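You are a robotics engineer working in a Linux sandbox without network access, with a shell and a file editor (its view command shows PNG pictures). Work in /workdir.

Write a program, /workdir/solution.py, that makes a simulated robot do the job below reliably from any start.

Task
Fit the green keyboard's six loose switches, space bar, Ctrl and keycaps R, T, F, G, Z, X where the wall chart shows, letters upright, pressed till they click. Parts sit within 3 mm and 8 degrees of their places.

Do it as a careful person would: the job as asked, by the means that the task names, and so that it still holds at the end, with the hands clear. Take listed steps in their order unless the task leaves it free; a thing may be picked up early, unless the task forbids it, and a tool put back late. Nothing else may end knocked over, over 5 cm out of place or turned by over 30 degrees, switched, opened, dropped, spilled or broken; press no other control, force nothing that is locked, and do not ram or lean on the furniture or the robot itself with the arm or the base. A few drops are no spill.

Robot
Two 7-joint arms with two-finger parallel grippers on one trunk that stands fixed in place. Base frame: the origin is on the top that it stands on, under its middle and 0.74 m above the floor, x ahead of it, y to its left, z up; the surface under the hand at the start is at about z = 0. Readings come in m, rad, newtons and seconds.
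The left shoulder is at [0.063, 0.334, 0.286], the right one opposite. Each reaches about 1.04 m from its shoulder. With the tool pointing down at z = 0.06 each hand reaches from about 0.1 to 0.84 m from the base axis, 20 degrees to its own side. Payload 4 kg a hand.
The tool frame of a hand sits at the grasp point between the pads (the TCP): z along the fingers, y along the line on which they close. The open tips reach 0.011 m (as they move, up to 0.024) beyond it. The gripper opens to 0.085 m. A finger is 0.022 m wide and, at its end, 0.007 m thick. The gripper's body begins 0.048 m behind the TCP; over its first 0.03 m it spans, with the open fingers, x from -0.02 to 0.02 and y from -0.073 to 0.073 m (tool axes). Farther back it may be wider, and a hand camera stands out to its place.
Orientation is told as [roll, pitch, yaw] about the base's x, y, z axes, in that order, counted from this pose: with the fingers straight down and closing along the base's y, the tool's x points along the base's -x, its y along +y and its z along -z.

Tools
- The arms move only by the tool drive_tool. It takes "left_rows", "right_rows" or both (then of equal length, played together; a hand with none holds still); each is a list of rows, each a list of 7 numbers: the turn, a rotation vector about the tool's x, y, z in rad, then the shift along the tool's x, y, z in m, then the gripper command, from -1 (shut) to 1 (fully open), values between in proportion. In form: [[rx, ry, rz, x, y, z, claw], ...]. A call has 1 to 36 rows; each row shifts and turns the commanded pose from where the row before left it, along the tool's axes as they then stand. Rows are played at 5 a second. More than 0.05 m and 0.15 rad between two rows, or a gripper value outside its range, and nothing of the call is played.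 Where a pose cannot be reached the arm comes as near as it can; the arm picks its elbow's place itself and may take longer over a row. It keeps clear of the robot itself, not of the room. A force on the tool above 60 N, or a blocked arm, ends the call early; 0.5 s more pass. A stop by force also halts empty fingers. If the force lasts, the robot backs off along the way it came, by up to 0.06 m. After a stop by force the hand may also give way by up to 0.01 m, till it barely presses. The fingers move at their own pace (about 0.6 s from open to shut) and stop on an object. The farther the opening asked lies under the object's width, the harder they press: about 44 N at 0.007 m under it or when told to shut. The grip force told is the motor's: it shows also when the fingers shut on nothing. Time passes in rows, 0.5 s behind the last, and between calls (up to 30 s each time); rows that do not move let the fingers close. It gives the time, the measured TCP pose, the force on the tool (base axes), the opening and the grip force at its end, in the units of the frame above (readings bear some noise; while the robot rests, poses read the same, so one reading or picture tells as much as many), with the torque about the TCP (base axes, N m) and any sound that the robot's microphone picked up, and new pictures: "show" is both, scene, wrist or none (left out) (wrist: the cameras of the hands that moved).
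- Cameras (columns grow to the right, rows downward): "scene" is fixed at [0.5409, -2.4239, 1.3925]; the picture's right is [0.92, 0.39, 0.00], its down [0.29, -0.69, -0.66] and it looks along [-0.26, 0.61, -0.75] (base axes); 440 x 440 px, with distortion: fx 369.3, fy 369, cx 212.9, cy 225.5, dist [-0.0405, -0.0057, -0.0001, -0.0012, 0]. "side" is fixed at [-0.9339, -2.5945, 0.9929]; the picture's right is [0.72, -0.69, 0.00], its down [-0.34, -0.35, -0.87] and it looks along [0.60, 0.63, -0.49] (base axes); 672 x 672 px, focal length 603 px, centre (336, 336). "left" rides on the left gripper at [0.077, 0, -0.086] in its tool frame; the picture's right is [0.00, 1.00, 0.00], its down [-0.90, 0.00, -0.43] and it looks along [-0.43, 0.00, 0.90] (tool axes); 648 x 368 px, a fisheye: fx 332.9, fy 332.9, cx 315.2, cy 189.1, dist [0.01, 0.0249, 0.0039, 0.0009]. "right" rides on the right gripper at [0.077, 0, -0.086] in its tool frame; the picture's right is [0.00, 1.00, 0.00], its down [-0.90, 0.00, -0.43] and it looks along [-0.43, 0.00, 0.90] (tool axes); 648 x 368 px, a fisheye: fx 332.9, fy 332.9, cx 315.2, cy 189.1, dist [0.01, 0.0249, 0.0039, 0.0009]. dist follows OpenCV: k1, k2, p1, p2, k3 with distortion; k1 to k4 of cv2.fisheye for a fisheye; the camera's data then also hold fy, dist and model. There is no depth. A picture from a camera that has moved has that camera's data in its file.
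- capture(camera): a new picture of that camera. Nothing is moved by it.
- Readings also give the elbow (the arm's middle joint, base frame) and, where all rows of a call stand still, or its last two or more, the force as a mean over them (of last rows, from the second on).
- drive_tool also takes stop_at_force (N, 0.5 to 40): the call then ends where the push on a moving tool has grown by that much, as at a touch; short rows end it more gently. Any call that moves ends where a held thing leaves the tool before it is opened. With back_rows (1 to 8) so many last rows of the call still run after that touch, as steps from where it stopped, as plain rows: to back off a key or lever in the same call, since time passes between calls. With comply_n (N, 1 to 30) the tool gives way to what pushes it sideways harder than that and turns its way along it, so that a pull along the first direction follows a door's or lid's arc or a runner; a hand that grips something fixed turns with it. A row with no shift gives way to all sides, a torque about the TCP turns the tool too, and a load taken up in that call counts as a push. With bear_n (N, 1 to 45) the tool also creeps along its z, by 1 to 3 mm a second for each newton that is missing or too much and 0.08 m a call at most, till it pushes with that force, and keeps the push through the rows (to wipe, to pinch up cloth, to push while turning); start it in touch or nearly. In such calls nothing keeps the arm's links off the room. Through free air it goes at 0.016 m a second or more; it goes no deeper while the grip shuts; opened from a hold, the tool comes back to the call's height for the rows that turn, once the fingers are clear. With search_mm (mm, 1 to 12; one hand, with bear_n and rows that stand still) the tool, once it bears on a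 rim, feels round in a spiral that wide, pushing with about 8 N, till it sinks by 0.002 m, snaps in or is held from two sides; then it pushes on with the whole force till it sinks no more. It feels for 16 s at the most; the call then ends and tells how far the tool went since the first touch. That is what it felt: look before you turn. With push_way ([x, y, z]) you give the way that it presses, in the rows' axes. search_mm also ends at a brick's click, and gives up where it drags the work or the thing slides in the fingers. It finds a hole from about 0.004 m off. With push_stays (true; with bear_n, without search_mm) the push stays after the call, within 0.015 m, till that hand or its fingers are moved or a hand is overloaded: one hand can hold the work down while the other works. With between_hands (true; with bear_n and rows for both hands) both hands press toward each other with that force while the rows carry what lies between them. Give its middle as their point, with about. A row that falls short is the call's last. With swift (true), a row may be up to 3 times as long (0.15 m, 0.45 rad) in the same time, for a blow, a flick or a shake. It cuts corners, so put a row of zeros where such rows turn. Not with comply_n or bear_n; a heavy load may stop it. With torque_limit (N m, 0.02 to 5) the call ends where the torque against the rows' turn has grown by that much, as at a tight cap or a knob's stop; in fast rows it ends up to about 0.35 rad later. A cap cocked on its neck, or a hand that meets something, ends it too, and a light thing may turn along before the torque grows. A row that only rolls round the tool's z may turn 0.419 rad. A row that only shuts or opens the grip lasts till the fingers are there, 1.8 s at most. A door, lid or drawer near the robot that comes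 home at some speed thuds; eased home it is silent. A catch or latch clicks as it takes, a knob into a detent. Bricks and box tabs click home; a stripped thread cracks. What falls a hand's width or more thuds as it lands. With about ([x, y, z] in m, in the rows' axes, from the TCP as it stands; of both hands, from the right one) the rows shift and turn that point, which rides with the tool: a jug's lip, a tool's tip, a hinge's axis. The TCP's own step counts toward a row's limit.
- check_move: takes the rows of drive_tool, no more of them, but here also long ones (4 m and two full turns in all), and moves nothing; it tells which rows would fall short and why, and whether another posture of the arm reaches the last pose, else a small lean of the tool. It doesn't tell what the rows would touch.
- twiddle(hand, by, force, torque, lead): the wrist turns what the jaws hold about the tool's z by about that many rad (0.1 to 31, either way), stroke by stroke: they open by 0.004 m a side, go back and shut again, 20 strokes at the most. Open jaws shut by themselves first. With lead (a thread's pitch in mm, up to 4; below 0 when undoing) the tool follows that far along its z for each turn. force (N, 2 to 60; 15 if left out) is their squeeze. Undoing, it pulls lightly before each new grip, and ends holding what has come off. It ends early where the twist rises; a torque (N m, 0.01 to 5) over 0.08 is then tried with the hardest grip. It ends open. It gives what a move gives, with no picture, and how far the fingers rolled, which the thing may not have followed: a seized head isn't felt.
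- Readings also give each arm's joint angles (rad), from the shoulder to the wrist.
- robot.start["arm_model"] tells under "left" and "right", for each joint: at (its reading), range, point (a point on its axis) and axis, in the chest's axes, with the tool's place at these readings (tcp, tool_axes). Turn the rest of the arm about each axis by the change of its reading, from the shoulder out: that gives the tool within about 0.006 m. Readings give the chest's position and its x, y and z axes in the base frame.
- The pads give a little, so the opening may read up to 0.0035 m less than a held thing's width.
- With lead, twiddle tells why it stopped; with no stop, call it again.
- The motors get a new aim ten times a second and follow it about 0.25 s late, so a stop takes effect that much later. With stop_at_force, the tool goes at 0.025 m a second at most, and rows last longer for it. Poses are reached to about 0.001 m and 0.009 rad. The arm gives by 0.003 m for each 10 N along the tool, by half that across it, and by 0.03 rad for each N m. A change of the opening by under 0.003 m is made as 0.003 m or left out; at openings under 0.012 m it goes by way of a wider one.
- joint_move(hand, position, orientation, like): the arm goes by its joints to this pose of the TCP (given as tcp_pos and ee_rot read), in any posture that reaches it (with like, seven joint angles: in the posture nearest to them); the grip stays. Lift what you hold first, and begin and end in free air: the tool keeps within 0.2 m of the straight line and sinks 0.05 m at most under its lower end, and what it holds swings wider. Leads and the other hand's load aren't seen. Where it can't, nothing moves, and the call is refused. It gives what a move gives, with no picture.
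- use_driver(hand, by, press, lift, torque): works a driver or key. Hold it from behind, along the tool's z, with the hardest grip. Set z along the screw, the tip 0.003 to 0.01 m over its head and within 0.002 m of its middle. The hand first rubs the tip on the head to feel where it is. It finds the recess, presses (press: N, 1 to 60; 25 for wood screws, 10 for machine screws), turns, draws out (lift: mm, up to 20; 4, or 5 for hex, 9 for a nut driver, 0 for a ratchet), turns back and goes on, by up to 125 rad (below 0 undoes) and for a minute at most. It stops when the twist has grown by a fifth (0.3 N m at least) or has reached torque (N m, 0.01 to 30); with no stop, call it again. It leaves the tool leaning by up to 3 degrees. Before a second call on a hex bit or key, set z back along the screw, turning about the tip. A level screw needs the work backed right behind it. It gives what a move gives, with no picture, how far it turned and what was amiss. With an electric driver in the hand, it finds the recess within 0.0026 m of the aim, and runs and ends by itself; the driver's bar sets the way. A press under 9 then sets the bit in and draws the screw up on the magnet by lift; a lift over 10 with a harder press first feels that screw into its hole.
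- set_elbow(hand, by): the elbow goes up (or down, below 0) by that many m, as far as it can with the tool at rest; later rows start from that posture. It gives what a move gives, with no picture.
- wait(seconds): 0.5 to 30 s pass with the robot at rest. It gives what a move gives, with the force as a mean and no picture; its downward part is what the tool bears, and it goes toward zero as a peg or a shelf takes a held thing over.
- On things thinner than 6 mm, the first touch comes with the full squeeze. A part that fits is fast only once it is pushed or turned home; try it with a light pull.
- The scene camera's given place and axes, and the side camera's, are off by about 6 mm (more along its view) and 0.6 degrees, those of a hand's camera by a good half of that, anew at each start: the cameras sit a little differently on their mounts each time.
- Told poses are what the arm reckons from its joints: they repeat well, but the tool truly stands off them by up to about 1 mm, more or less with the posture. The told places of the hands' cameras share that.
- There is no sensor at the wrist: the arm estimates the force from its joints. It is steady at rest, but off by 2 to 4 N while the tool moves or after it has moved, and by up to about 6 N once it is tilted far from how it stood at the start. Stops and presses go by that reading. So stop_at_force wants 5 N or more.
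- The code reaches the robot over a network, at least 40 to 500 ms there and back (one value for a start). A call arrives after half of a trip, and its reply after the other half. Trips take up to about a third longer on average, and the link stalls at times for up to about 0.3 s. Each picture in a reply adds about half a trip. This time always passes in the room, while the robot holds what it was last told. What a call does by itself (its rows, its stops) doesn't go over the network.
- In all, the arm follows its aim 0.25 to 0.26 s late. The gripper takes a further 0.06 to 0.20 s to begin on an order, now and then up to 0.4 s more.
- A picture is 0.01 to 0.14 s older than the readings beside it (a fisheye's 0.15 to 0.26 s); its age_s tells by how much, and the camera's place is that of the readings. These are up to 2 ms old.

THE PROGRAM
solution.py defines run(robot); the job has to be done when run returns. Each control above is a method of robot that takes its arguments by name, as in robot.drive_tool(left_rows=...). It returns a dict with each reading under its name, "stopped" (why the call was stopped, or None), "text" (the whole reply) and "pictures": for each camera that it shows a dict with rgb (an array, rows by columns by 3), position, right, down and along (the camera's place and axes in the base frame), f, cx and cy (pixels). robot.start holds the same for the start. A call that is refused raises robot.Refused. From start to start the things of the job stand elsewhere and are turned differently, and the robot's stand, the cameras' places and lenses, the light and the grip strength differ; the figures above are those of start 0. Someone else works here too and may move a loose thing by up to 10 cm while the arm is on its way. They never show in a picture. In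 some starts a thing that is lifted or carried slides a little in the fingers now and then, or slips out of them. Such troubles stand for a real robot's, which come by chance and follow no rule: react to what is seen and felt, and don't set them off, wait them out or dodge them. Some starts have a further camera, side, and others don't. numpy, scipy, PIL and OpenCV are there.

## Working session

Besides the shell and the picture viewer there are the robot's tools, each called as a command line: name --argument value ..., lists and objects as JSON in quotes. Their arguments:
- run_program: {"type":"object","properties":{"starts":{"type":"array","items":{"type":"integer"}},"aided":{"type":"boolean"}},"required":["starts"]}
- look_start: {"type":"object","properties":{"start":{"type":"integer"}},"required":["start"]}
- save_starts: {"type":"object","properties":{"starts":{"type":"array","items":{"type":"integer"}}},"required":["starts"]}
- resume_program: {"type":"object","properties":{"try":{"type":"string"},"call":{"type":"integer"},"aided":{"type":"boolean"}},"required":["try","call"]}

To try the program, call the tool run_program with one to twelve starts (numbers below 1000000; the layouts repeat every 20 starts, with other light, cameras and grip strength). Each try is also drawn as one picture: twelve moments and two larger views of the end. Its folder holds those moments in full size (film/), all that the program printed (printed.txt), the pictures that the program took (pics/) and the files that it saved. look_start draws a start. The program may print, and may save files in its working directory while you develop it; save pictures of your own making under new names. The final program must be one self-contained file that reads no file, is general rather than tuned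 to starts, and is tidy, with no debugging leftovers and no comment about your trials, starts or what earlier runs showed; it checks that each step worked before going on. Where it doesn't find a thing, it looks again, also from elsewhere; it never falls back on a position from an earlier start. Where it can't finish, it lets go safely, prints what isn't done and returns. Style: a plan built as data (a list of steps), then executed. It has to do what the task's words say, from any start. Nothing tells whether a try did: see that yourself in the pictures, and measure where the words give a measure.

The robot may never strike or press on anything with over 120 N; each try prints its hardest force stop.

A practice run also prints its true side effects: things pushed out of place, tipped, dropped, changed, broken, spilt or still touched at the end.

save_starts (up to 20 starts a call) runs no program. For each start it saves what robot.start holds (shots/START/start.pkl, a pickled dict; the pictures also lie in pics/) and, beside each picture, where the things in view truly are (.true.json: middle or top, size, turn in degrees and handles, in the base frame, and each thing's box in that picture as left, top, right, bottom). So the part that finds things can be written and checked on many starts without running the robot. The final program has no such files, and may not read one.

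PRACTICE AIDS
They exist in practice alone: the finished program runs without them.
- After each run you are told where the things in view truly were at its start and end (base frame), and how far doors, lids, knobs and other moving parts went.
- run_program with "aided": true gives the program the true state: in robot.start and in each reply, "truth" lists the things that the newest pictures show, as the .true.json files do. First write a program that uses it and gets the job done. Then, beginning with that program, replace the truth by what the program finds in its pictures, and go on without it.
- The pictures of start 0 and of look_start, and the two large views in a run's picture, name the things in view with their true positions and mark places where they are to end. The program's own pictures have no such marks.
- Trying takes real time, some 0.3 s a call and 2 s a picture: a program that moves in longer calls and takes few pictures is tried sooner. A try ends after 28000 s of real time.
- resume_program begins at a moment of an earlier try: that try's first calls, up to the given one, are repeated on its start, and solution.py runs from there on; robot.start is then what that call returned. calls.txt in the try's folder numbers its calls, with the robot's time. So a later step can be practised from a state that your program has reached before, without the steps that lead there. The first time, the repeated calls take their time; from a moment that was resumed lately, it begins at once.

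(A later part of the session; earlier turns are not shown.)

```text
truly, at the start (base frame, m): red key switch middle [0.4, -0.013, 0.01], turned -132.0 degrees; red key switch middle [0.396, -0.048, 0.01], turned -110.0 degrees; red key switch middle [0.394, -0.08, 0.01], turned -99.0 degrees; red key switch middle [0.433, -0.018, 0.01], turned -83.0 degrees; brown key switch middle [0.429, -0.048, 0.01], turned -86.0 degrees; brown key switch middle [0.425, -0.084, 0.01], turned -88.0 degrees; letter keycap middle [0.389, 0.162, 0.009], turned -73.0 degrees; letter keycap middle [0.386, 0.126, 0.009], turned -99.0 degrees; letter keycap middle [0.384, 0.093, 0.009], turned -78.0 degrees; letter keycap middle [0.424, 0.159, 0.009], turned -93.0 degrees; letter keycap middle [0.423, 0.124, 0.009], turned -77.0 degrees; letter keycap middle [0.418, 0.088, 0.009], turned -84.0 degrees; space bar middle [0.287, -0.212, 0.005], turned 65.0 degrees; control keycap middle [0.324, -0.347, 0.005], turned 83.0 degrees; keycap middle [0.52, -0.08, 0.028], turned -81.0 degrees; keycap middle [0.515, -0.05, 0.028], turned -81.0 degrees
truly, at the end (base frame, m): red key switch middle [0.401, -0.013, 0.01], turned -132.0 degrees; red key switch middle [0.316, -0.025, 0.014], turned 3.0 degrees; red key switch middle [0.394, -0.08, 0.01], turned -99.0 degrees; red key switch middle [0.433, -0.018, 0.01], turned -83.0 degrees; brown key switch middle [0.432, -0.044, 0.012], turned -4.0 degrees; brown key switch middle [0.295, 0.003, 0.014], turned -87.0 degrees; letter keycap middle [0.39, 0.163, 0.009], turned -73.0 degrees; letter keycap middle [0.292, 0.079, 0.028], turned -86.0 degrees; letter keycap middle [0.272, 0.092, 0.028], turned -84.0 degrees; letter keycap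 middle [0.392, 0.137, 0.009], turned -95.0 degrees; letter keycap middle [0.251, 0.139, 0.028], turned -87.0 degrees; letter keycap middle [0.419, 0.089, 0.009], turned -84.0 degrees; space bar middle [0.236, 0.06, 0.028], turned -90.0 degrees; control keycap middle [0.324, -0.347, 0.005], turned 83.0 degrees; home key socket middle [0.319, -0.1, 0.007], slid to -0.0 (shut 0.0, open 0.0); page up key socket middle [0.3, -0.101, 0.007], slid to -0.0 (shut 0.0, open 0.0)
truly, parts that move: home key socket slides from 0 (shut) to 0 (open) mm: -0 at the start, -0 to -0 on the way, -0 at the end; right key socket slides from 0 (shut) to 0 (open) mm: -0 at the start, -0 to -0 on the way, -0 at the end; end key socket slides from 0 (shut) to 0 (open) mm: -0 at the start, -0 to -0 on the way, -0 at the end; back key socket slides from 0 (shut) to 0 (open) mm: -0 at the start, -0 to -0 on the way, -0 at the end; backslash key socket slides from 0 (shut) to 0 (open) mm: -0 at the start, -0 to -0 on the way, -0 at the end; quote key socket slides from 0 (shut) to 0 (open) mm: -0 at the start, -0 to -0 on the way, -0 at the end; shift key socket slides from 0 (shut) to 0 (open) mm: -0 at the start, -0 to -0 on the way, -0 at the end; switch stem slides from 0 (shut) to 3 (open) mm: -0 at the start, -0 to 3.2 on the way, -0 at the end
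fit the red switch on -: dropped
fit the red switch on -: the switch does not sink into the socket of -
fit the G keycap: dropped
fit the G keycap: the jaws closed on nothing
fit the G keycap: the jaws closed on nothing
fit the G keycap: the jaws closed on nothing
fit the G keycap: the jaws closed on nothing
fit the Space keycap: dropped
fit the brown switch on O: dropped
fit the Z keycap: dropped
Not done: fit the G keycap

start 116: the program ran to its end; ended at 1396 s after 642 calls; force stops 0; side effects: none; picture: runs/026_start116/film.png
truly, at the start (base frame, m): red key switch middle [0.339, 0.054, 0.01], turned -119.0 degrees; red key switch middle [0.342, 0.02, 0.01], turned -97.0 degrees; red key switch middle [0.347, -0.012, 0.01], turned -86.0 degrees; red key switch middle [0.371, 0.057, 0.01], turned -70.0 degrees; brown key switch middle [0.374, 0.027, 0.01], turned -73.0 degrees; brown key switch middle [0.379, -0.009, 0.01], turned -75.0 degrees; letter keycap middle [0.339, 0.207, 0.009], turned -69.0 degrees; letter keycap middle [0.338, 0.171, 0.009], turned -95.0 degrees; letter keycap middle [0.339, 0.139, 0.009], turned -74.0 degrees; letter keycap middle [0.374, 0.207, 0.009], turned -89.0 degrees; letter keycap middle [0.375, 0.172, 0.009], turned -73.0 degrees; letter keycap middle [0.373, 0.136, 0.009], turned -80.0 degrees; space bar middle [0.243, -0.214, 0.005], turned -173.0 degrees; control keycap middle [0.352, -0.099, 0.005], turned 109.0 degrees; kettle lid middle [0.561, 0.405, 0.215], turned to -0.0 degrees (shut 0.0, open 82.0); kettle middle [0.56, 0.377, 0.114], turned -90.0 degrees
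truly, at the end (base frame, m): red key switch middle [0.34, 0.054, 0.01], turned -118.0 degrees; red key switch middle [0.344, 0.02, 0.01], turned -96.0 degrees; red key switch middle [0.349, -0.012, 0.01], turned -85.0 degrees; red key switch middle [0.372, 0.058, 0.01], turned -68.0 degrees; brown key switch middle [0.371, 0.007, 0.012], turned -155.0 degrees; brown key switch middle [0.391, -0.018, 0.01], turned 8.0 degrees; letter keycap middle [0.339, 0.208, 0.009], turned -69.0 degrees; letter keycap middle [0.339, 0.172, 0.009], turned -95.0 degrees; letter keycap middle [0.222, 0.142, 0.028], turned -90.0 degrees; letter keycap middle [0.223, 0.123, 0.028], turned -85.0 degrees; letter keycap middle [0.339, 0.176, 0.018], turned -74.0 degrees; letter keycap middle [0.202, 0.17, 0.028], turned -88.0 degrees; space bar middle [0.243, -0.214, 0.005], turned -173.0 degrees; control keycap middle [0.18, 0.228, 0.028], turned -90.0 degrees; home key socket middle [0.271, -0.05, 0.007], slid to -0.0 (shut 0.0, open 0.0); page up key socket middle [0.252, -0.051, 0.007], slid to -0.0 (shut 0.0, open 0.0)
truly, parts that move: kettle lid turns from 0 (shut) to 82 (open) degrees: -0 at the start, -0 to -0 on the way, -0 at the end; desk fan vanes turns from 0 (shut) to 180 (open) degrees: 0 at the start, 0 to 0 on the way, 0 at the end; page down key socket slides from 0 (shut) to 0 (open) mm: -0 at the start, -0 to -0 on the way, -0 at the end; page up key socket slides from 0 (shut) to 0 (open) mm: -0 at the start, -0 to -0 on the way, -0 at the end; switch stem slides from 0 (shut) to 3 (open) mm: -0 at the start, -0 to 3.2 on the way, -0 at the end; back key socket slides from 0 (shut) to 0 (open) mm: -0 at the start, -0 to -0 on the way, -0 at the end; home key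 socket slides from 0 (shut) to 0 (open) mm: -0 at the start, -0 to -0 on the way, -0 at the end; quote key socket slides from 0 (shut) to 0 (open) mm: -0 at the start, -0 to -0 on the way, -0 at the end
fit the brown switch on Home: dropped
fit the brown switch on Home: the brown is not felt where it was seen
fit the brown switch on Home: the brown is not felt where it was seen
fit the brown switch on Home: the brown is not felt where it was seen
fit the brown switch on Home: the brown is not felt where it was seen
fit the Z keycap: dropped
fit the Z keycap: the jaws closed on nothing
fit the Z keycap: the jaws closed on nothing
fit the Z keycap: the jaws closed on nothing
fit the Z keycap: the jaws closed on nothing
fit the Ctrl keycap: dropped
fit the Ctrl keycap: the Ctrl is no longer where it was
fit the brown switch on O: the brown is not felt where it was seen
fit the brown switch on O: something is in the fingers' way
fit the brown switch on O: the brown is not felt where it was seen
fit the brown switch on O: the jaws closed on nothing
fit the brown switch on O: the brown is no longer where it was
fit the X keycap: dropped
fit the X keycap: the jaws closed on nothing
fit the X keycap: the jaws closed on nothing
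fit the X keycap: the jaws closed on nothing
Not done: fit the brown switch on Home; fit the Z keycap; fit the brown switch on O

start 117: the program ran to its end; ended at 1332 s after 810 calls; force stops 0; side effects: none; picture: runs/026_start117/film.png
truly, at the start (base frame, m): red key switch middle [0.387, 0.049, 0.01], turned -107.0 degrees; red key switch middle [0.397, 0.016, 0.01], turned -85.0 degrees; red key switch middle [0.409, -0.015, 0.01], turned -74.0 degrees; red key switch middle [0.418, 0.058, 0.01], turned -58.0 degrees; brown key switch middle [0.427, 0.029, 0.01], turned -61.0 degrees; brown key switch middle [0.439, -0.005, 0.01], turned -63.0 degrees; letter keycap middle [0.376, 0.257, 0.009], turned -67.0 degrees; letter keycap middle [0.376, 0.221, 0.009], turned -93.0 degrees; letter keycap middle [0.377, 0.189, 0.009], turned -72.0 degrees; letter keycap middle [0.411, 0.258, 0.009], turned -87.0 degrees; letter keycap middle [0.413, 0.223, 0.009], turned -72.0 degrees; letter keycap middle [0.412, 0.187, 0.009], turned -78.0 degrees; space bar middle [0.337, -0.144, 0.005], turned -49.0 degrees; control keycap middle [0.228, -0.138, 0.005], turned 26.0 degrees; home key socket middle [0.32, 0.0, 0.007], slid to -0.0 (shut 0.0, open 0.0); switch tray middle [0.414, 0.024, 0.009], turned -72.0 degrees
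truly, at the end (base frame, m): red key switch middle [0.315, 0.095, 0.014], turned -177.0 degrees; red key switch middle [0.397, 0.016, 0.01], turned -85.0 degrees; red key switch middle [0.409, -0.014, 0.01], turned -74.0 degrees; red key switch middle [0.418, 0.058, 0.01], turned -58.0 degrees; brown key switch middle [0.427, 0.029, 0.01], turned -61.0 degrees; brown key switch middle [0.439, -0.005, 0.01], turned -63.0 degrees; letter keycap middle [0.376, 0.254, 0.009], turned -67.0 degrees; letter keycap middle [0.292, 0.179, 0.028], turned -88.0 degrees; letter keycap middle [0.272, 0.192, 0.028], turned -86.0 degrees; letter keycap middle [0.446, -0.098, 0.005], turned 100.0 degrees; letter keycap middle [0.413, 0.22, 0.009], turned -72.0 degrees; letter keycap middle [0.412, 0.184, 0.009], turned -78.0 degrees; space bar middle [0.337, -0.144, 0.005], turned -49.0 degrees; control keycap middle [0.228, -0.138, 0.005], turned 26.0 degrees; home key socket middle [0.32, 0.0, 0.007], slid to -0.0 (shut 0.0, open 0.0); page up key socket middle [0.301, -0.001, 0.007], slid to -0.0 (shut 0.0, open 0.0)
truly, parts that move: home key socket slides from 0 (shut) to 0 (open) mm: -0 at the start, -0 to -0 on the way, -0 at the end; volume down button slides from 0 (shut) to 2 (open) mm: -0 at the start, -0 to -0 on the way, -0 at the end; right key socket slides from 0 (shut) to 0 (open) mm: -0 at the start, -0 to -0 on the way, -0 at the end; end key socket slides from 0 (shut) to 0 (open) mm: -0 at the start, -0 to -0 on the way, -0 at the end; back key socket slides from 0 (shut) to 0 (open) mm: -0 at the start, -0 to -0 on the way, -0 at the end; backslash key socket slides from 0 (shut) to 0 (open) mm: -0 at the start, -0 to -0 on the way, -0 at the end; quote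 key socket slides from 0 (shut) to 0 (open) mm: -0 at the start, -0 to -0 on the way, -0 at the end; close bracket key socket slides from 0 (shut) to 0 (open) mm: -0 at the start, -0 to -0 on the way, -0 at the end
fit the red switch on 0: dropped
fit the red switch on 0: the jaws closed on nothing
fit the red switch on 0: the right arm stopped: stopped in row 2 (right hand): the held thing left the tool
fit the red switch on 0: the right arm stopped: stopped in row 8 (right hand): the held thing left the tool
fit the G keycap: dropped
fit the G keycap: something is in the fingers' way
fit the G keycap: something is in the fingers' way
fit the G keycap: something is in the fingers' way
fit the G keycap: something is in the fingers' way
Not done: fit the G keycap

start 118: the program ran to its end; ended at 183 s after 121 calls; force stops 0; side effects: none; picture: runs/026_start118/film.png
truly, at the start (base frame, m): red key switch middle [0.376, 0.145, 0.01], turned -125.0 degrees; red key switch middle [0.376, 0.11, 0.01], turned -103.0 degrees; red key switch middle [0.378, 0.078, 0.01], turned -92.0 degrees; red key switch middle [0.408, 0.145, 0.01], turned -75.0 degrees; brown key switch middle [0.409, 0.114, 0.01], turned -79.0 degrees; brown key switch middle [0.409, 0.078, 0.01], turned -81.0 degrees; letter keycap middle [0.379, 0.301, 0.009], turned -63.0 degrees; letter keycap middle [0.382, 0.265, 0.009], turned -89.0 degrees; letter keycap middle [0.385, 0.233, 0.009], turned -68.0 degrees; letter keycap middle [0.414, 0.304, 0.009], turned -83.0 degrees; letter keycap middle [0.418, 0.269, 0.009], turned -68.0 degrees; letter keycap middle [0.42, 0.233, 0.009], turned -74.0 degrees; space bar middle [0.303, -0.205, 0.005], turned -21.0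 degrees; control keycap middle [0.223, -0.022, 0.005], turned 141.0 degrees; kettle lid middle [0.611, 0.504, 0.215], turned to -0.0 degrees (shut 0.0, open 82.0); home key socket middle [0.32, 0.05, 0.007], slid to -0.0 (shut 0.0, open 0.0)
truly, at the end (base frame, m): red key switch middle [0.376, 0.145, 0.01], turned -125.0 degrees; red key switch middle [0.376, 0.11, 0.01], turned -103.0 degrees; red key switch middle [0.378, 0.078, 0.01], turned -92.0 degrees; red key switch middle [0.408, 0.145, 0.01], turned -75.0 degrees; brown key switch middle [0.409, 0.114, 0.01], turned -79.0 degrees; brown key switch middle [0.409, 0.078, 0.01], turned -81.0 degrees; letter keycap middle [0.379, 0.301, 0.009], turned -63.0 degrees; letter keycap middle [0.382, 0.265, 0.009], turned -89.0 degrees; letter keycap middle [0.385, 0.233, 0.009], turned -68.0 degrees; letter keycap middle [0.414, 0.304, 0.009], turned -83.0 degrees; letter keycap middle [0.418, 0.269, 0.009], turned -68.0 degrees; letter keycap middle [0.42, 0.233, 0.009], turned -74.0 degrees; space bar middle [0.303, -0.205, 0.005], turned -21.0 degrees; control keycap middle [0.223, -0.022, 0.005], turned 141.0 degrees; home key socket middle [0.32, 0.05, 0.007], slid to -0.0 (shut 0.0, open 0.0); page up key socket middle [0.301, 0.049, 0.007], slid to -0.0 (shut 0.0, open 0.0)
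truly, parts that move: kettle lid turns from 0 (shut) to 82 (open) degrees: -0 at the start, -0 to -0 on the way, -0 at the end; home key socket slides from 0 (shut) to 0 (open) mm: -0 at the start, -0 to -0 on the way, -0 at the end; page up key socket slides from 0 (shut) to 0 (open) mm: -0 at the start, -0 to -0 on the way, -0 at the end; volume down button slides from 0 (shut) to 2 (open) mm: -0 at the start, -0 to -0 on the way, -0 at the end; channel down button slides from 0 (shut) to 2 (open) mm: -0 at the start, -0 to -0 on the way, -0 at the end; right key socket slides from 0 (shut) to 0 (open) mm: -0 at the start, -0 to -0 on the way, -0 at the end; end key socket slides from 0 (shut) to 0 (open) mm: -0 at the start, -0 to -0 on the way, -0 at the end; comma key socket slides from 0 (shut) to 0 (open) mm: -0 at the start, -0 to -0 on the way, -0 at the end
of its reach
fit the R keycap: the right arm stopped: a pose is out of its reach
fit the R keycap: the right arm stopped: a pose is out of its reach
fit the R keycap: the right arm stopped: a pose is out of its reach
fit the F keycap: the right arm stopped: a pose is out of its reach
fit the F keycap: the right arm stopped: a pose is out of its reach
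fit the F keycap: the right arm stopped: a pose is out of its reach
fit the F keycap: the right arm stopped: a pose is out of its reach
fit the F keycap: the right arm stopped: a pose is out of its reach
fit the red switch on 0: the right arm stopped: a pose is out of its reach
fit the red switch on 0: the right arm stopped: a pose is out of its reach
fit the red switch on 0: the right arm stopped: a pose is out of its reach
fit the red switch on 0: the right arm stopped: a pose is out of its reach
fit the red switch on 0: the right arm stopped: a pose is out of its reach
fit the G keycap: the right arm stopped: a pose is out of its reach
fit the G keycap: the right arm stopped: a pose is out of its reach
fit the G keycap: the right arm stopped: a pose is out of its reach
fit the G keycap: the right arm stopped: a pose is out of its reach
fit the G keycap: the right arm stopped: a pose is out of its reach
fit the Space keycap: the right arm stopped: a pose is out of its reach
fit the Space keycap: the right arm stopped: a pose is out of its reach
fit the Space keycap: the right arm stopped: a pose is out of its reach
fit the Space keycap: the right arm stopped: a pose is out of its reach
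fit the Space keycap: the right arm stopped: a pose is out of its reach
fit the red switch on =: the right arm stopped: a pose is out of its reach
fit the red switch on =: the right arm stopped: a pose is out of its reach
fit the red switch on =: the right arm stopped: a pose is out of its reach
fit the red switch on =: the right arm stopped: a pose is out of its reach
fit the red switch on =: the right arm stopped: a pose is out of its reach
fit the X keycap: the right arm stopped: a pose is out of its reach
fit the X keycap: the right arm stopped: a pose is out of its reach
fit the X keycap: the right arm stopped: a pose is out of its reach
fit the X keycap: the right arm stopped: a pose is out of its reach
fit the X keycap: the right arm stopped: a pose is out of its reach
Not done: fit the R keycap; fit the F keycap; fit the red switch on 0; fit the G keycap; fit the Space keycap; fit the red switch on =; fit the X keycap

start 119: the program ran to its end; ended at 1352 s after 870 calls; force stops 0; side effects: none; picture: runs/026_start119/film.png
truly, at the start (base frame, m): red key switch middle [0.326, 0.062, 0.01], turned -124.0 degrees; red key switch middle [0.327, 0.027, 0.01], turned -102.0 degrees; red key switch middle [0.329, -0.005, 0.01], turned -91.0 degrees; red key switch middle [0.359, 0.062, 0.01], turned -74.0 degrees; brown key switch middle [0.359, 0.031, 0.01], turned -78.0 degrees; brown key switch middle [0.361, -0.005, 0.01], turned -80.0 degrees; letter keycap middle [0.337, 0.202, 0.009], turned -73.0 degrees; letter keycap middle [0.333, 0.166, 0.009], turned -99.0 degrees; letter keycap middle [0.331, 0.134, 0.009], turned -78.0 degrees; letter keycap middle [0.372, 0.199, 0.009], turned -93.0 degrees; letter keycap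 middle [0.37, 0.164, 0.009], turned -78.0 degrees; letter keycap middle [0.365, 0.128, 0.009], turned -84.0 degrees; space bar middle [0.319, -0.215, 0.005], turned -83.0 degrees; control keycap middle [0.208, -0.175, 0.005], turned -127.0 degrees; kettle lid middle [0.561, 0.404, 0.215], turned to -0.0 degrees (shut 0.0, open 82.0); keycap middle [0.47, -0.03, 0.028], turned -81.0 degrees
truly, at the end (base frame, m): red key switch middle [0.326, 0.062, 0.01], turned -124.0 degrees; red key switch middle [0.266, 0.02, 0.014], turned 4.0 degrees; red key switch middle [0.329, -0.005, 0.01], turned -91.0 degrees; red key switch middle [0.359, 0.062, 0.01], turned -74.0 degrees; brown key switch middle [0.295, -0.027, 0.009], turned -85.0 degrees; brown key switch middle [0.361, -0.005, 0.01], turned -80.0 degrees; letter keycap middle [0.249, 0.147, 0.024], turned -162.0 degrees; letter keycap middle [0.241, 0.123, 0.028], turned -82.0 degrees; letter keycap middle [0.221, 0.136, 0.028], turned -88.0 degrees; letter keycap middle [0.222, 0.117, 0.028], turned -87.0 degrees; letter keycap middle [0.373, 0.163, 0.009], turned -79.0 degrees; letter keycap middle [0.368, 0.127, 0.009], turned -85.0 degrees; space bar middle [0.319, -0.215, 0.005], turned -83.0 degrees; control keycap middle [0.44, -0.215, 0.005], turned -102.0 degrees; home key socket middle [0.27, -0.056, 0.007], slid to -0.0 (shut 0.0, open 0.0); page up key socket middle [0.251, -0.057, 0.007], slid to -0.0 (shut 0.0, open 0.0)
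truly, parts that move: kettle lid turns from 0 (shut) to 82 (open) degrees: -0 at the start, -0 to -0 on the way, -0 at the end; desk fan vanes turns from 0 (shut) to 180 (open) degrees: 0 at the start, 0 to 0 on the way, 0 at the end; page down key socket slides from 0 (shut) to 0 (open) mm: -0 at the start, -0 to -0 on the way, -0 at the end; page up key socket slides from 0 (shut) to 0 (open) mm: -0 at the start, -0 to -0 on the way, -0 at the end; back key socket slides from 0 (shut) to 0 (open) mm: -0 at the start, -0 to -0 on the way, -0 at the end; backslash key socket slides from 0 (shut) to 0 (open) mm: -0 at the start, -0 to -0 on the way, -0 at the end; quote key socket slides from 0 (shut) to 0 (open) mm: -0 at the start, -0 to -0 on the way, -0 at the end; close bracket key socket slides from 0 (shut) to 0 (open) mm: -0 at the start, -0 to -0 on the way, -0 at the end
fit the R keycap: something is in the fingers' way
fit the R keycap: something is in the fingers' way
fit the R keycap: it does not sit on its key
fit the R keycap: the right arm stopped: stopped in row 2 (right hand): the held thing left the tool
fit the R keycap: the right arm stopped: stopped in row 7 (right hand): the held thing left the tool
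fit the red switch on -: dropped
fit the F keycap: dropped
fit the Ctrl keycap: dropped
fit the Ctrl keycap: the right arm stopped: stopped in row 2 (right hand): the held thing left the tool
fit the Ctrl keycap: the jaws closed on nothing
fit the Ctrl keycap: the jaws closed on nothing
fit the Ctrl keycap: the jaws closed on nothing
fit the brown switch on Home: dropped
fit the brown switch on Home: the jaws closed on nothing
fit the brown switch on Home: the jaws closed on nothing
fit the brown switch on Home: the jaws closed on nothing
fit the brown switch on Home: the jaws closed on nothing
fit the G keycap: dropped
fit the G keycap: the jaws closed on nothing
fit the G keycap: the jaws closed on nothing
Not done: fit the R keycap; fit the Ctrl keycap; fit the brown switch on Home

start 126: the program ran to its end; ended at 1255 s after 801 calls; force stops 0; side effects: none; picture: runs/026_start126/film.png
truly, at the start (base frame, m): red key switch middle [0.386, -0.007, 0.01], turned -127.0 degrees; red key switch middle [0.385, -0.041, 0.01], turned -105.0 degrees; red key switch middle [0.386, -0.074, 0.01], turned -94.0 degrees; red key switch middle [0.419, -0.008, 0.01], turned -78.0 degrees; brown key switch middle [0.418, -0.039, 0.01], turned -81.0 degrees; brown key switch middle [0.417, -0.075, 0.01], turned -83.0 degrees; letter keycap middle [0.382, 0.145, 0.009], turned -71.0 degrees; letter keycap middle [0.38, 0.109, 0.009], turned -96.0 degrees; letter keycap middle [0.38, 0.077, 0.009], turned -75.0 degrees; letter keycap middle [0.417, 0.144, 0.009], turned -91.0 degrees; letter keycap middle [0.417, 0.109, 0.009], turned -75.0 degrees; letter keycap middle [0.414, 0.073, 0.009], turned -81.0 degrees; space bar middle [0.239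, -0.323, 0.005], turned -97.0 degrees; control keycap middle [0.259, -0.176, 0.005], turned 153.0 degrees; kettle lid middle [0.611, 0.354, 0.215], turned to -0.0 degrees (shut 0.0, open 82.0); kettle switch middle [0.513, 0.302, 0.038], turned to 0.0 degrees (shut 0.0, open 14.0)
truly, at the end (base frame, m): red key switch middle [0.387, -0.01, 0.013], turned -69.0 degrees; red key switch middle [0.316, -0.025, 0.017], turned -87.0 degrees; red key switch middle [0.386, -0.074, 0.01], turned -94.0 degrees; red key switch middle [0.419, -0.008, 0.01], turned -77.0 degrees; brown key switch middle [0.418, -0.039, 0.01], turned -81.0 degrees; brown key switch middle [0.417, -0.075, 0.01], turned -83.0 degrees; letter keycap middle [0.383, 0.146, 0.009], turned -71.0 degrees; letter keycap middle [0.381, 0.11, 0.009], turned -96.0 degrees; letter keycap middle [0.272, 0.091, 0.028], turned -91.0 degrees; letter keycap middle [0.274, 0.072, 0.028], turned -84.0 degrees; letter keycap middle [0.251, 0.138, 0.028], turned -86.0 degrees; letter keycap middle [0.415, 0.074, 0.009], turned -81.0 degrees; space bar middle [0.236, 0.058, 0.028], turned 90.0 degrees; control keycap middle [0.259, -0.176, 0.005], turned 153.0 degrees; home key socket middle [0.321, -0.101, 0.007], slid to -0.0 (shut 0.0, open 0.0); page up key socket middle [0.302, -0.102, 0.007], slid to -0.0 (shut 0.0, open 0.0)
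truly, parts that move: kettle lid turns from 0 (shut) to 82 (open) degrees: -0 at the start, -0 to -0 on the way, -0 at the end; kettle switch turns from 0 (shut) to 14 (open) degrees: 0 at the start, 0 to 0 on the way, 0 at the end; home key socket slides from 0 (shut) to 0 (open) mm: -0 at the start, -0 to -0 on the way, -0 at the end; right key socket slides from 0 (shut) to 0 (open) mm: -0 at the start, -0 to -0 on the way, -0 at the end; end key socket slides from 0 (shut) to 0 (open) mm: -0 at the start, -0 to -0 on the way, -0 at the end; switch stem slides from 0 (shut) to 3 (open) mm: -0 at the start, -0 to 3.2 on the way, -0 at the end; back key socket slides from 0 (shut) to 0 (open) mm: -0 at the start, -0 to -0 on the way, -0 at the end; backslash key socket slides from 0 (shut) to 0 (open) mm: -0 at the start, -0 to -0 on the way, -0 at the end
fit the F keycap: it does not sit on its key
fit the red switch on -: dropped
fit the red switch on -: the jaws closed on nothing
fit the red switch on -: the jaws closed on nothing
fit the red switch on -: the jaws closed on nothing
fit the red switch on -: the right arm stopped: stopped in row 1 (right hand): the held thing left the tool
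fit the Z keycap: dropped
fit the Space keycap: dropped
fit the Space keycap: it does not sit on its key
fit the Space keycap: the Space does not come to stand upright
Not done: fit the red switch on -

start 130: the program ran to its end; ended at 1375 s after 924 calls; force stops 0; side effects: none; picture: runs/026_start130/film.png
truly, at the start (base frame, m): red key switch middle [0.338, 0.119, 0.01], turned -118.0 degrees; red key switch middle [0.342, 0.085, 0.01], turned -96.0 degrees; red key switch middle [0.348, 0.053, 0.01], turned -85.0 degrees; red key switch middle [0.37, 0.123, 0.01], turned -69.0 degrees; brown key switch middle [0.374, 0.092, 0.01], turned -72.0 degrees; brown key switch middle [0.379, 0.056, 0.01], turned -74.0 degrees; letter keycap middle [0.339, 0.262, 0.009], turned -73.0 degrees; letter keycap middle [0.336, 0.226, 0.009], turned -99.0 degrees; letter keycap middle [0.334, 0.193, 0.009], turned -78.0 degrees; letter keycap middle [0.374, 0.259, 0.009], turned -93.0 degrees; letter keycap middle [0.373, 0.224, 0.009], turned -77.0 degrees; letter keycap middle [0.368, 0.188, 0.009], turned -84.0 degrees; space bar middle [0.344, -0.068, 0.005], turned -112.0 degrees; control keycap middle [0.258, -0.06, 0.005], turned 119.0 degrees; kettle lid middle [0.561, 0.454, 0.215], turned to -0.0 degrees (shut 0.0, open 82.0); kettle middle [0.56, 0.426, 0.114], turned -90.0 degrees
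truly, at the end (base frame, m): red key switch middle [0.338, 0.121, 0.01], turned -118.0 degrees; red key switch middle [0.342, 0.087, 0.01], turned -96.0 degrees; red key switch middle [0.298, 0.037, 0.006], turned -77.0 degrees; red key switch middle [0.37, 0.125, 0.01], turned -69.0 degrees; brown key switch middle [0.375, 0.094, 0.01], turned -72.0 degrees; brown key switch middle [0.27, 0.003, 0.014], turned -177.0 degrees; letter keycap middle [0.241, 0.201, 0.028], turned -90.0 degrees; letter keycap middle [0.336, 0.227, 0.009], turned -99.0 degrees; letter keycap middle [0.334, 0.195, 0.009], turned -78.0 degrees; letter keycap middle [0.223, 0.176, 0.028], turned -83.0 degrees; letter keycap middle [0.201, 0.242, 0.028], turned -88.0 degrees; letter keycap middle [0.368, 0.19, 0.009], turned -84.0 degrees; space bar middle [0.344, -0.068, 0.005], turned -112.0 degrees; control keycap middle [0.18, 0.281, 0.028], turned -90.0 degrees; home key socket middle [0.27, 0.003, 0.007], slid to -0.0 (shut 0.0, open 0.0); page up key socket middle [0.251, 0.002, 0.007], slid to -0.0 (shut 0.0, open 0.0)
truly, parts that move: kettle lid turns from 0 (shut) to 82 (open) degrees: -0 at the start, -0 to -0 on the way, -0 at the end; desk fan vanes turns from 0 (shut) to 180 (open) degrees: 0 at the start, 0 to 0 on the way, 0 at the end; volume down button slides from 0 (shut) to 2 (open) mm: -0 at the start, -0 to -0 on the way, -0 at the end; page down key socket slides from 0 (shut) to 0 (open) mm: -0 at the start, -0 to -0 on the way, -0 at the end; page up key socket slides from 0 (shut) to 0 (open) mm: -0 at the start, -0 to -0 on the way, -0 at the end; switch stem slides from 0 (shut) to 3 (open) mm: -0 at the start, -0 to 3.2 on the way, -0 at the end; back key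 socket slides from 0 (shut) to 0 (open) mm: -0 at the start, -0 to -0 on the way, -0 at the end; home key socket slides from 0 (shut) to 0 (open) mm: -0 at the start, -0 to 0.3 on the way, -0 at the end
fit the R keycap: something is in the fingers' way
fit the red switch on Back: dropped
fit the red switch on Back: the red is not felt where it was seen
fit the red switch on Back: the red is not felt where it was seen
fit the red switch on Back: the red is not felt where it was seen
fit the red switch on Back: the red is not felt where it was seen
fit the Z keycap: dropped
fit the Z keycap: the right arm stopped: stopped in row 20 (right hand): the held thing left the tool
fit the Ctrl keycap: dropped
fit the Ctrl keycap: the right arm stopped: a pose is out of its reach
fit the brown switch on Home: dropped
Not done: fit the red switch on Back
```

```bash
cd /workdir; head -20 runs/026_start118/log.txt | cut -c1-220; grep -n "reach" runs/026_start118/trace.txt | head -5 | cut -c1-500; n=$(grep -n "reach" runs/026_start118/trace.txt | head -1 | cut -d: -f1); sed -n "$((n-5)),$((n+5))p" runs/026_start118/trace.txt | cut -c1-150; grep -B3 -A3 "reach" runs/026_start130/log.txt | cut -c1-200;  grep -B2 -A1 "reach" runs/026_start130/trace.txt | cut -c1-420; grep -B6 -A1 "out of reach" runs/026_start112/log.txt | cut -c1-200
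```

```text
#-1 off turn [ 0.014  0.001 -0.016]
#5 kb 0.28482845 [272.7 191.1  13.9] 0.05999999999999939
#10 cal [  0.2  -1.9   4.8 -10.1  -5.3  -0.5] [275.69 190.9   13.59] 0.05119854099324942
#10 loose X G R F T red Z red brown red red brown Ctrl
#10 trays [array([395., 103.,  18.])]
#10 == R R 0 43.3
#10 off turn [-0.004 -0.007  0.009]
#11  seen R ('R', 0.94)
#11 TROUBLE the right arm stopped: a pose is out of its reach [434.4 300.3  50.6] 
#11 == R R 1 66.6
#11 elbow [0.2711 0.0291 0.3459]
#11 TROUBLE the right arm stopped: a pose is out of its reach [433.5 299.   70. ] 
#11 == R R 2 70.1
#11 elbow [0.271 0.027 0.356]
#11 TROUBLE the right arm stopped: a pose is out of its reach [433.5 299.   69.9] 
#11 == R R 3 73.4
#11 elbow [0.271 0.027 0.356]
#11 TROUBLE the right arm stopped: a pose is out of its reach [433.5 299.   69.9] 
#11 == R R 4 76.7
#11 elbow [0.271 0.027 0.356]
16:65.7 #11 tip [434.4 300.3  50.6] turn [0. 0. 0.] el [0.27 0.03 0.35] q [ 1.06  1.41  1.21  0.04 -1.2   1.7   2.12] w 10.0 ['right hand out of reach, approached as far as the arm can: row 1 (row 1: joint 4 at its end (1 is at the shoulder); short by 0.014 m and 0.0 rad)']
19:69.1 #11 tip [433.5 299.   70. ] turn [-0.   -0.01  0.01] el [0.27 0.03 0.36] q [ 1.06  1.39  1.24  0.03 -1.23  1.73  2.11] w 10.0 ['right hand out of reach, approached as far as the arm can: row 1']
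22:72.4 #11 tip [433.5 299.   69.9] turn [-0.   -0.01  0.01] el [0.27 0.03 0.36] q [ 1.06  1.39  1.24  0.04 -1.23  1.73  2.11] w 10.0 ['right hand out of reach, approached as far as the arm can: row 1']
25:75.7 #11 tip [433.5 299.   69.9] turn [-0.   -0.01  0.01] el [0.27 0.03 0.36] q [ 1.06  1.39  1.24  0.04 -1.23  1.73  2.11] w 10.0 ['right hand out of reach, approached as far as the arm can: row 1']
28:79.0 #11 tip [433.5 299.   69.9] turn [-0.   -0.01  0.01] el [0.27 0.03 0.36] q [ 1.06  1.39  1.24  0.04 -1.23  1.73  2.11] w 10.0 ['right hand out of reach, approached as far as the arm can: row 1']
34.5 #9 tip [278.4 102.2  43.6] turn [-2.94  0.    0.  ] el [ 0.1  -0.05  0.6 ] q [ 1.44  0.74  0.52  1.72 -0.49  0.81 -0.48] w 0.0 
40.9 #10 tip [277.9 102.2  23.5] turn [0.06 0.   0.  ] el [ 0.24 -0.1   0.59] q [ 0.92  0.76 -0.28  1.71  0.3   0.72  1.84] w 0.0 
41.8 #10 tip [278.  102.9  16.9] turn [0.06 0.   0.  ] el [ 0.24 -0.1   0.59] q [ 0.92  0.77 -0.28  1.71  0.3   0.7   1.84] w 0.0 
43.3 #10 tip [278.1 102.9  13.6] turn [0.06 0.   0.  ] el [ 0.24 -0.1   0.59] q [ 0.92  0.78 -0.28  1.71  0.31  0.69  1.84] w 0.0 
64.6 #10 tip [434.3 300.3  50.3] turn [0. 0. 0.] el [0.27 0.03 0.35] q [ 1.06  1.41  1.21  0.04 -1.2   1.7   2.12] w 10.0 
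65.7 #11 tip [434.4 300.3  50.6] turn [0. 0. 0.] el [0.27 0.03 0.35] q [ 1.06  1.41  1.21  0.04 -1.2   1.7   2.12] w 10.0 ['right hand out of reach, a
66.6 #11 tip [434.4 300.3  50.5] turn [-0.   -0.01  0.01] el [0.27 0.03 0.35] q [ 1.06  1.41  1.21  0.04 -1.2   1.7   2.12] w 10.0 
68.1 #11 tip [433.6 299.2  69.4] turn [-0.   -0.01  0.01] el [0.27 0.03 0.36] q [ 1.06  1.39  1.24  0.04 -1.23  1.72  2.11] w 10.0 
69.1 #11 tip [433.5 299.   70. ] turn [-0.   -0.01  0.01] el [0.27 0.03 0.36] q [ 1.06  1.39  1.24  0.03 -1.23  1.73  2.11] w 10.0 ['right hand out of
70.1 #11 tip [433.5 299.   69.8] turn [-0.   -0.01  0.01] el [0.27 0.03 0.36] q [ 1.06  1.39  1.24  0.04 -1.23  1.73  2.11] w 10.0 
71.4 #11 tip [433.5 299.   69.9] turn [-0.   -0.01  0.01] el [0.27 0.03 0.36] q [ 1.06  1.39  1.24  0.04 -1.23  1.73  2.11] w 10.0 
#99   shut [0.1 0.  0.5] 20.8 20.9
#100   kb 0.27 [-0.1 -0.4]
#100   hold [-0.1 -0.  -6.5] [-0.7 -0.1 -6.5] 0.85 -0.001
#100 TROUBLE the right arm stopped: a pose is out of its reach [193.8 279.4  39.5] 
#100   down [ 0.  -0.7  0.2] True
#100 == Ctrl Ctrl 2 907.6
#101  astray [428.4 -31.9   9.6] ('Ctrl', 0.88, [428.3, -32.8, 9.6]) [('contr', [427.0, -32.0, 5.0], 145.0, 0)]
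882.6 #99 tip [428.9 -31.5  12.4] turn [-2.13  0.    0.  ] el [ 0.27 -0.14  0.6 ] q [ 0.74  0.74  0.09  1.75 -0.1   0.65  0.41] w 20.8 
887.5 #99 tip [236.7 281.1  38.8] turn [0.04 0.   0.  ] el [ 0.23 -0.01  0.5 ] q [ 1.11  1.05 -0.44  1.01  0.41  1.16  1.67] w 20.8 
889.0 #100 tip [193.8 279.4  39.5] turn [0.04 0.   0.  ] el [ 0.21 -0.    0.51] q [ 1.17  1.02 -0.44  1.08  0.41  1.12  1.59] w 20.8 ["right hand out of reach, approached as far as the arm can: row 3 (row 3: the arm would meet the robot's body; short by 0.013 m and 0.0 rad)"]
893.6 #100 tip [428.4 -32.5  20.2] turn [-2.13  0.    0.  ] el [ 0.27 -0.15  0.6 ] q [ 0.72  0.72  0.06  1.75 -0.07  0.66  0.4 ] w 20.8 
#109   change [ 182.4 -137.2    8. ] 0.0 0.44 0.2
#109   change [ 164.1 -122.3    8. ] 0.0 0.34 0.14
#110   change [ 181.9 -138.1    8. ] 0.0 0.44 0.21
#110   change [ 163.6 -122.3    8. ] 0.0 0.35 0.14
#111   change [ 183.8 -142.7    8. ] 0.0 0.4 0.13
#112  astray [ 181.9 -138.1   20.4] None [('red k', [185.0, -141.0, 9.0], 53.0, 154), ('contr', [170.0, -125.0, 5.0], -57.0, 0)]
#112 TROUBLE the red is out of reach [ 237.1 -138.2   49.2] 
#112 == Z Z 0 1123.6
```

```bash
cd /workdir && cat ik.py; for s in 112 113 114 115 116 117 119 126 130; do echo "-- $s"; grep -A14 MISPLACED runs/026_start$s/log.txt | grep "MISPL\|on key\|press\|TROUBLE\|==" | cut -c1-130 | awk '/MISPL/{p=1} /==/{p=0} p'; done
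```

```text
from dev import *
import pickle
M=pickle.load(open('/workdir/shots/0/start.pkl','rb'))['arm_model']['right']
AT,PT,AX=(np.array(M[k]) for k in ('at','point','axis')); RANGE=np.array(M['range']); C=np.array([0,0,0.286])
def fk(q):
    R=np.eye(3); p=np.zeros(3); el=None
    for i in range(7):
        if i==3: el=R@PT[3]+p
        r=Rotation.from_rotvec(AX[i]/np.linalg.norm(AX[i])*(q[i]-AT[i])).as_matrix()
        p=p+R@(PT[i]-r@PT[i]); R=R@r
    A=np.array(M['tool_axes']); A=A if abs(A[2,2]+1)<0.1 else A
    return R@np.array(M['tcp'])+p+C, R@A.T, el+C
def elbow_up(tip,turn,psi=0):
    w=tip-WRIST*attitude(*turn)[:,2]; d=w-SHOULDER; L=np.linalg.norm(d); u=d/L
    a=(0.42**2-0.314**2+L*L)/(2*L); h=np.sqrt(max(0.42**2-a*a,0)); n=UP-u*u[2]; n/=np.linalg.norm(n)
    return SHOULDER+a*u+h*(n*np.cos(psi)+np.cross(u,n)*np.sin(psi))
def ik(tip,turn,q0,psi=0):
    A=attitude(*turn); e=elbow_up(tip,turn,psi)
    def f(q):
        p,R,el=fk(q); return np.r_[p+TIP*R[:,2]-tip,0.3*Rotation.from_matrix(R@A.T).as_rotvec(),0.05*(el-e)]
    return least_squares(f,q0).x
def path(tip,turn,n=8,psi=0):
    q=AT.copy(); s=np.array([0.454,-0.072,0.24,0,0,0]); e=np.r_[tip,turn]
    for k in range(1,n+1):
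        x=s+(e-s)*k/n; q=ik(x[:3],x[3:],q,psi*k/n)
    return q
if __name__=='__main__':
    for spot in ([0.38,-0.15,0.01],[0.33,-0.27,0.01],[0.398,-0.074,0.01]):
        spot=np.array(spot); b=bearing(spot); print(spot,round(b,2))
        for k in (1,2,3):
            for lean in (-0.45,0,0.9):
                turn=np.array([b-k*np.pi/2,lean,0]); q=path(spot,turn)
                print('  ',k,lean,q,'elbow',fk(q)[2],'margin',np.minimum(q-RANGE[:,0],RANGE[:,1]-q).min().round(2))
-- 112
#17 MISPLACED [-2.  -1.2  0. ] -2.0
#18   on key None
#18 TROUBLE it does not sit on its key [295.9 150.8  49.3] 
#67 MISPLACED [-0.4 -1.6  0. ] -3.2
#68   on key ('F', 0.96, [-0.2, 0.7], -3.0)
#68   press heard: snap [(16.6, 4.4), (16.3, 10.4), (16.2, 12.6), (15.1, 15.5)]
-- 113
#18 MISPLACED [ 0.4 -2.2  0. ] 2.1
#19   on key ('R', 0.94, [1.8, -1.5], 1.2)
#20   on key ('R', 0.94, [-0.5, 0.2], -0.7)
#20   press heard: snap [(16.5, 2.4), (16.3, 7.6), (16.1, 11.0), (15.2, 13.3)]
#25 MISPLACED [0.7 2.1 0. ] 3.0
#26   on key ('T', 0.96, [1.2, 2.3], 1.3)
#27   on key ('T', 0.96, [-0.1, 0.2], -0.1)
#27   press heard: snap [(16.8, 3.2), (16.6, 8.1), (16.4, 11.7), (15.3, 14.7)]
-- 114
#15 MISPLACED [-1.6 -0.1  0. ] -0.0
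#16   on key ('T', 0.95, [0.3, -0.0], 0.2)
#16   press heard: snap [(16.4, 5.4), (16.2, 11.5), (15.3, 13.1)]
#29 MISPLACED [ 1.9 -1.2  0. ] -3.4
#30   on key ('F', 0.93, [1.5, -1.1], -2.5)
#31   on key ('F', 0.94, [-0.4, 0.5], -1.4)
#31   press heard: snap [(16.5, 6.8), (16.2, 12.8), (16.1, 16.4), (15.0, 18.9)]
-- 115
#15 MISPLACED [-2.3  0.2  0. ] -0.1
#16   on key ('T', 0.97, [-0.1, 0.2], 0.6)
#16   press heard: snap [(16.5, 5.7), (16.3, 10.0), (16.0, 12.9), (15.1, 16.7)]
#21 MISPLACED [1.9 1.4 0. ] 5.2
#22   on key ('F', 0.95, [1.8, 1.4], 5.1)
#23   on key ('F', 0.95, [-0.3, 0.2], 3.9)
#23   press heard: snap [(16.4, 5.3), (16.2, 9.2), (16.0, 13.5), (15.1, 15.6)]
-- 116
#15 MISPLACED [ 1.5 -0.5  0. ] -3.0
#16   on key ('F', 0.96, [2.1, 0.2], -2.9)
#16   press heard: snap [(16.4, 5.3), (16.2, 10.9), (16.0, 14.2), (15.1, 16.5)]
#21 MISPLACED [ 1.4 -0.8  0. ] -1.0
#22   on key ('G', 0.95, [-0.5, 0.2], -7.1)
#23   on key ('G', 0.95, [-0.5, -0.0], -0.3)
#23   press heard: snap [(16.4, 4.6), (16.1, 10.7), (15.9, 14.4), (15.0, 16.5)]
-- 117
#15 MISPLACED [-1.5  1.1  0. ] -1.0
#16   on key ('T', 0.95, [-0.1, 0.0], -1.0)
#16   press heard: snap [(16.7, 5.2), (16.5, 8.7), (16.4, 11.8), (15.4, 14.2)]
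#21 MISPLACED [ 2.2 -0.8  0. ] 5.6
#22   on key ('F', 0.95, [2.1, -0.5], 6.8)
#23   on key ('F', 0.96, [-0.2, 0.5], 2.0)
#23   press heard: snap [(16.5, 6.0), (16.3, 10.7), (16.2, 12.4), (15.4, 14.8)]
-- 119
#21 MISPLACED [1.9 0.  0. ] 2.1
#22   on key None
#22 TROUBLE it does not sit on its key [296.4 151.9  48.8] 
#34 MISPLACED [0.4 2.2 0. ] 1.7
#35   on key ('T', 0.96, [-0.4, 0.2], 4.9)
#35   press heard: snap [(16.2, 3.6), (16.0, 9.0), (15.8, 12.7), (15.0, 15.3)]
-- 126
#15 MISPLACED [1.3 1.2 0. ] -6.0
#16   on key ('F', 0.94, [2.4, 1.9], -5.3)
#16 TROUBLE it does not sit on its key [328.2  95.4  50.8] 
#23 MISPLACED [1.8 1.  0. ] 3.7
#24   on key ('G', 0.92, [2.4, 1.1], -1.4)
#25   on key ('G', 0.91, [0.0, -0.0], -0.4)
#25   press heard: snap [(16.3, 6.6), (16.1, 12.1), (15.8, 15.8), (15.0, 18.8)]
-- 130
#18 MISPLACED [1.6 1.  0. ] -6.0
#19   on key ('R', 0.94, [2.8, 0.2], -5.9)
#20   on key ('R', 0.93, [-0.5, -0.2], -1.8)
#20   press heard: snap [(17.0, 4.1), (16.8, 8.9), (15.5, 10.7)]
#25 MISPLACED [0.7 2.2 0. ] 4.8
#26   on key ('G', 0.93, [1.5, 2.0], 1.9)
#27   on key ('G', 0.93, [-0.4, 0.1], 2.9)
#27   press heard: snap [(16.8, 4.2), (16.6, 9.3), (16.4, 12.7), (15.5, 14.9)]
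```

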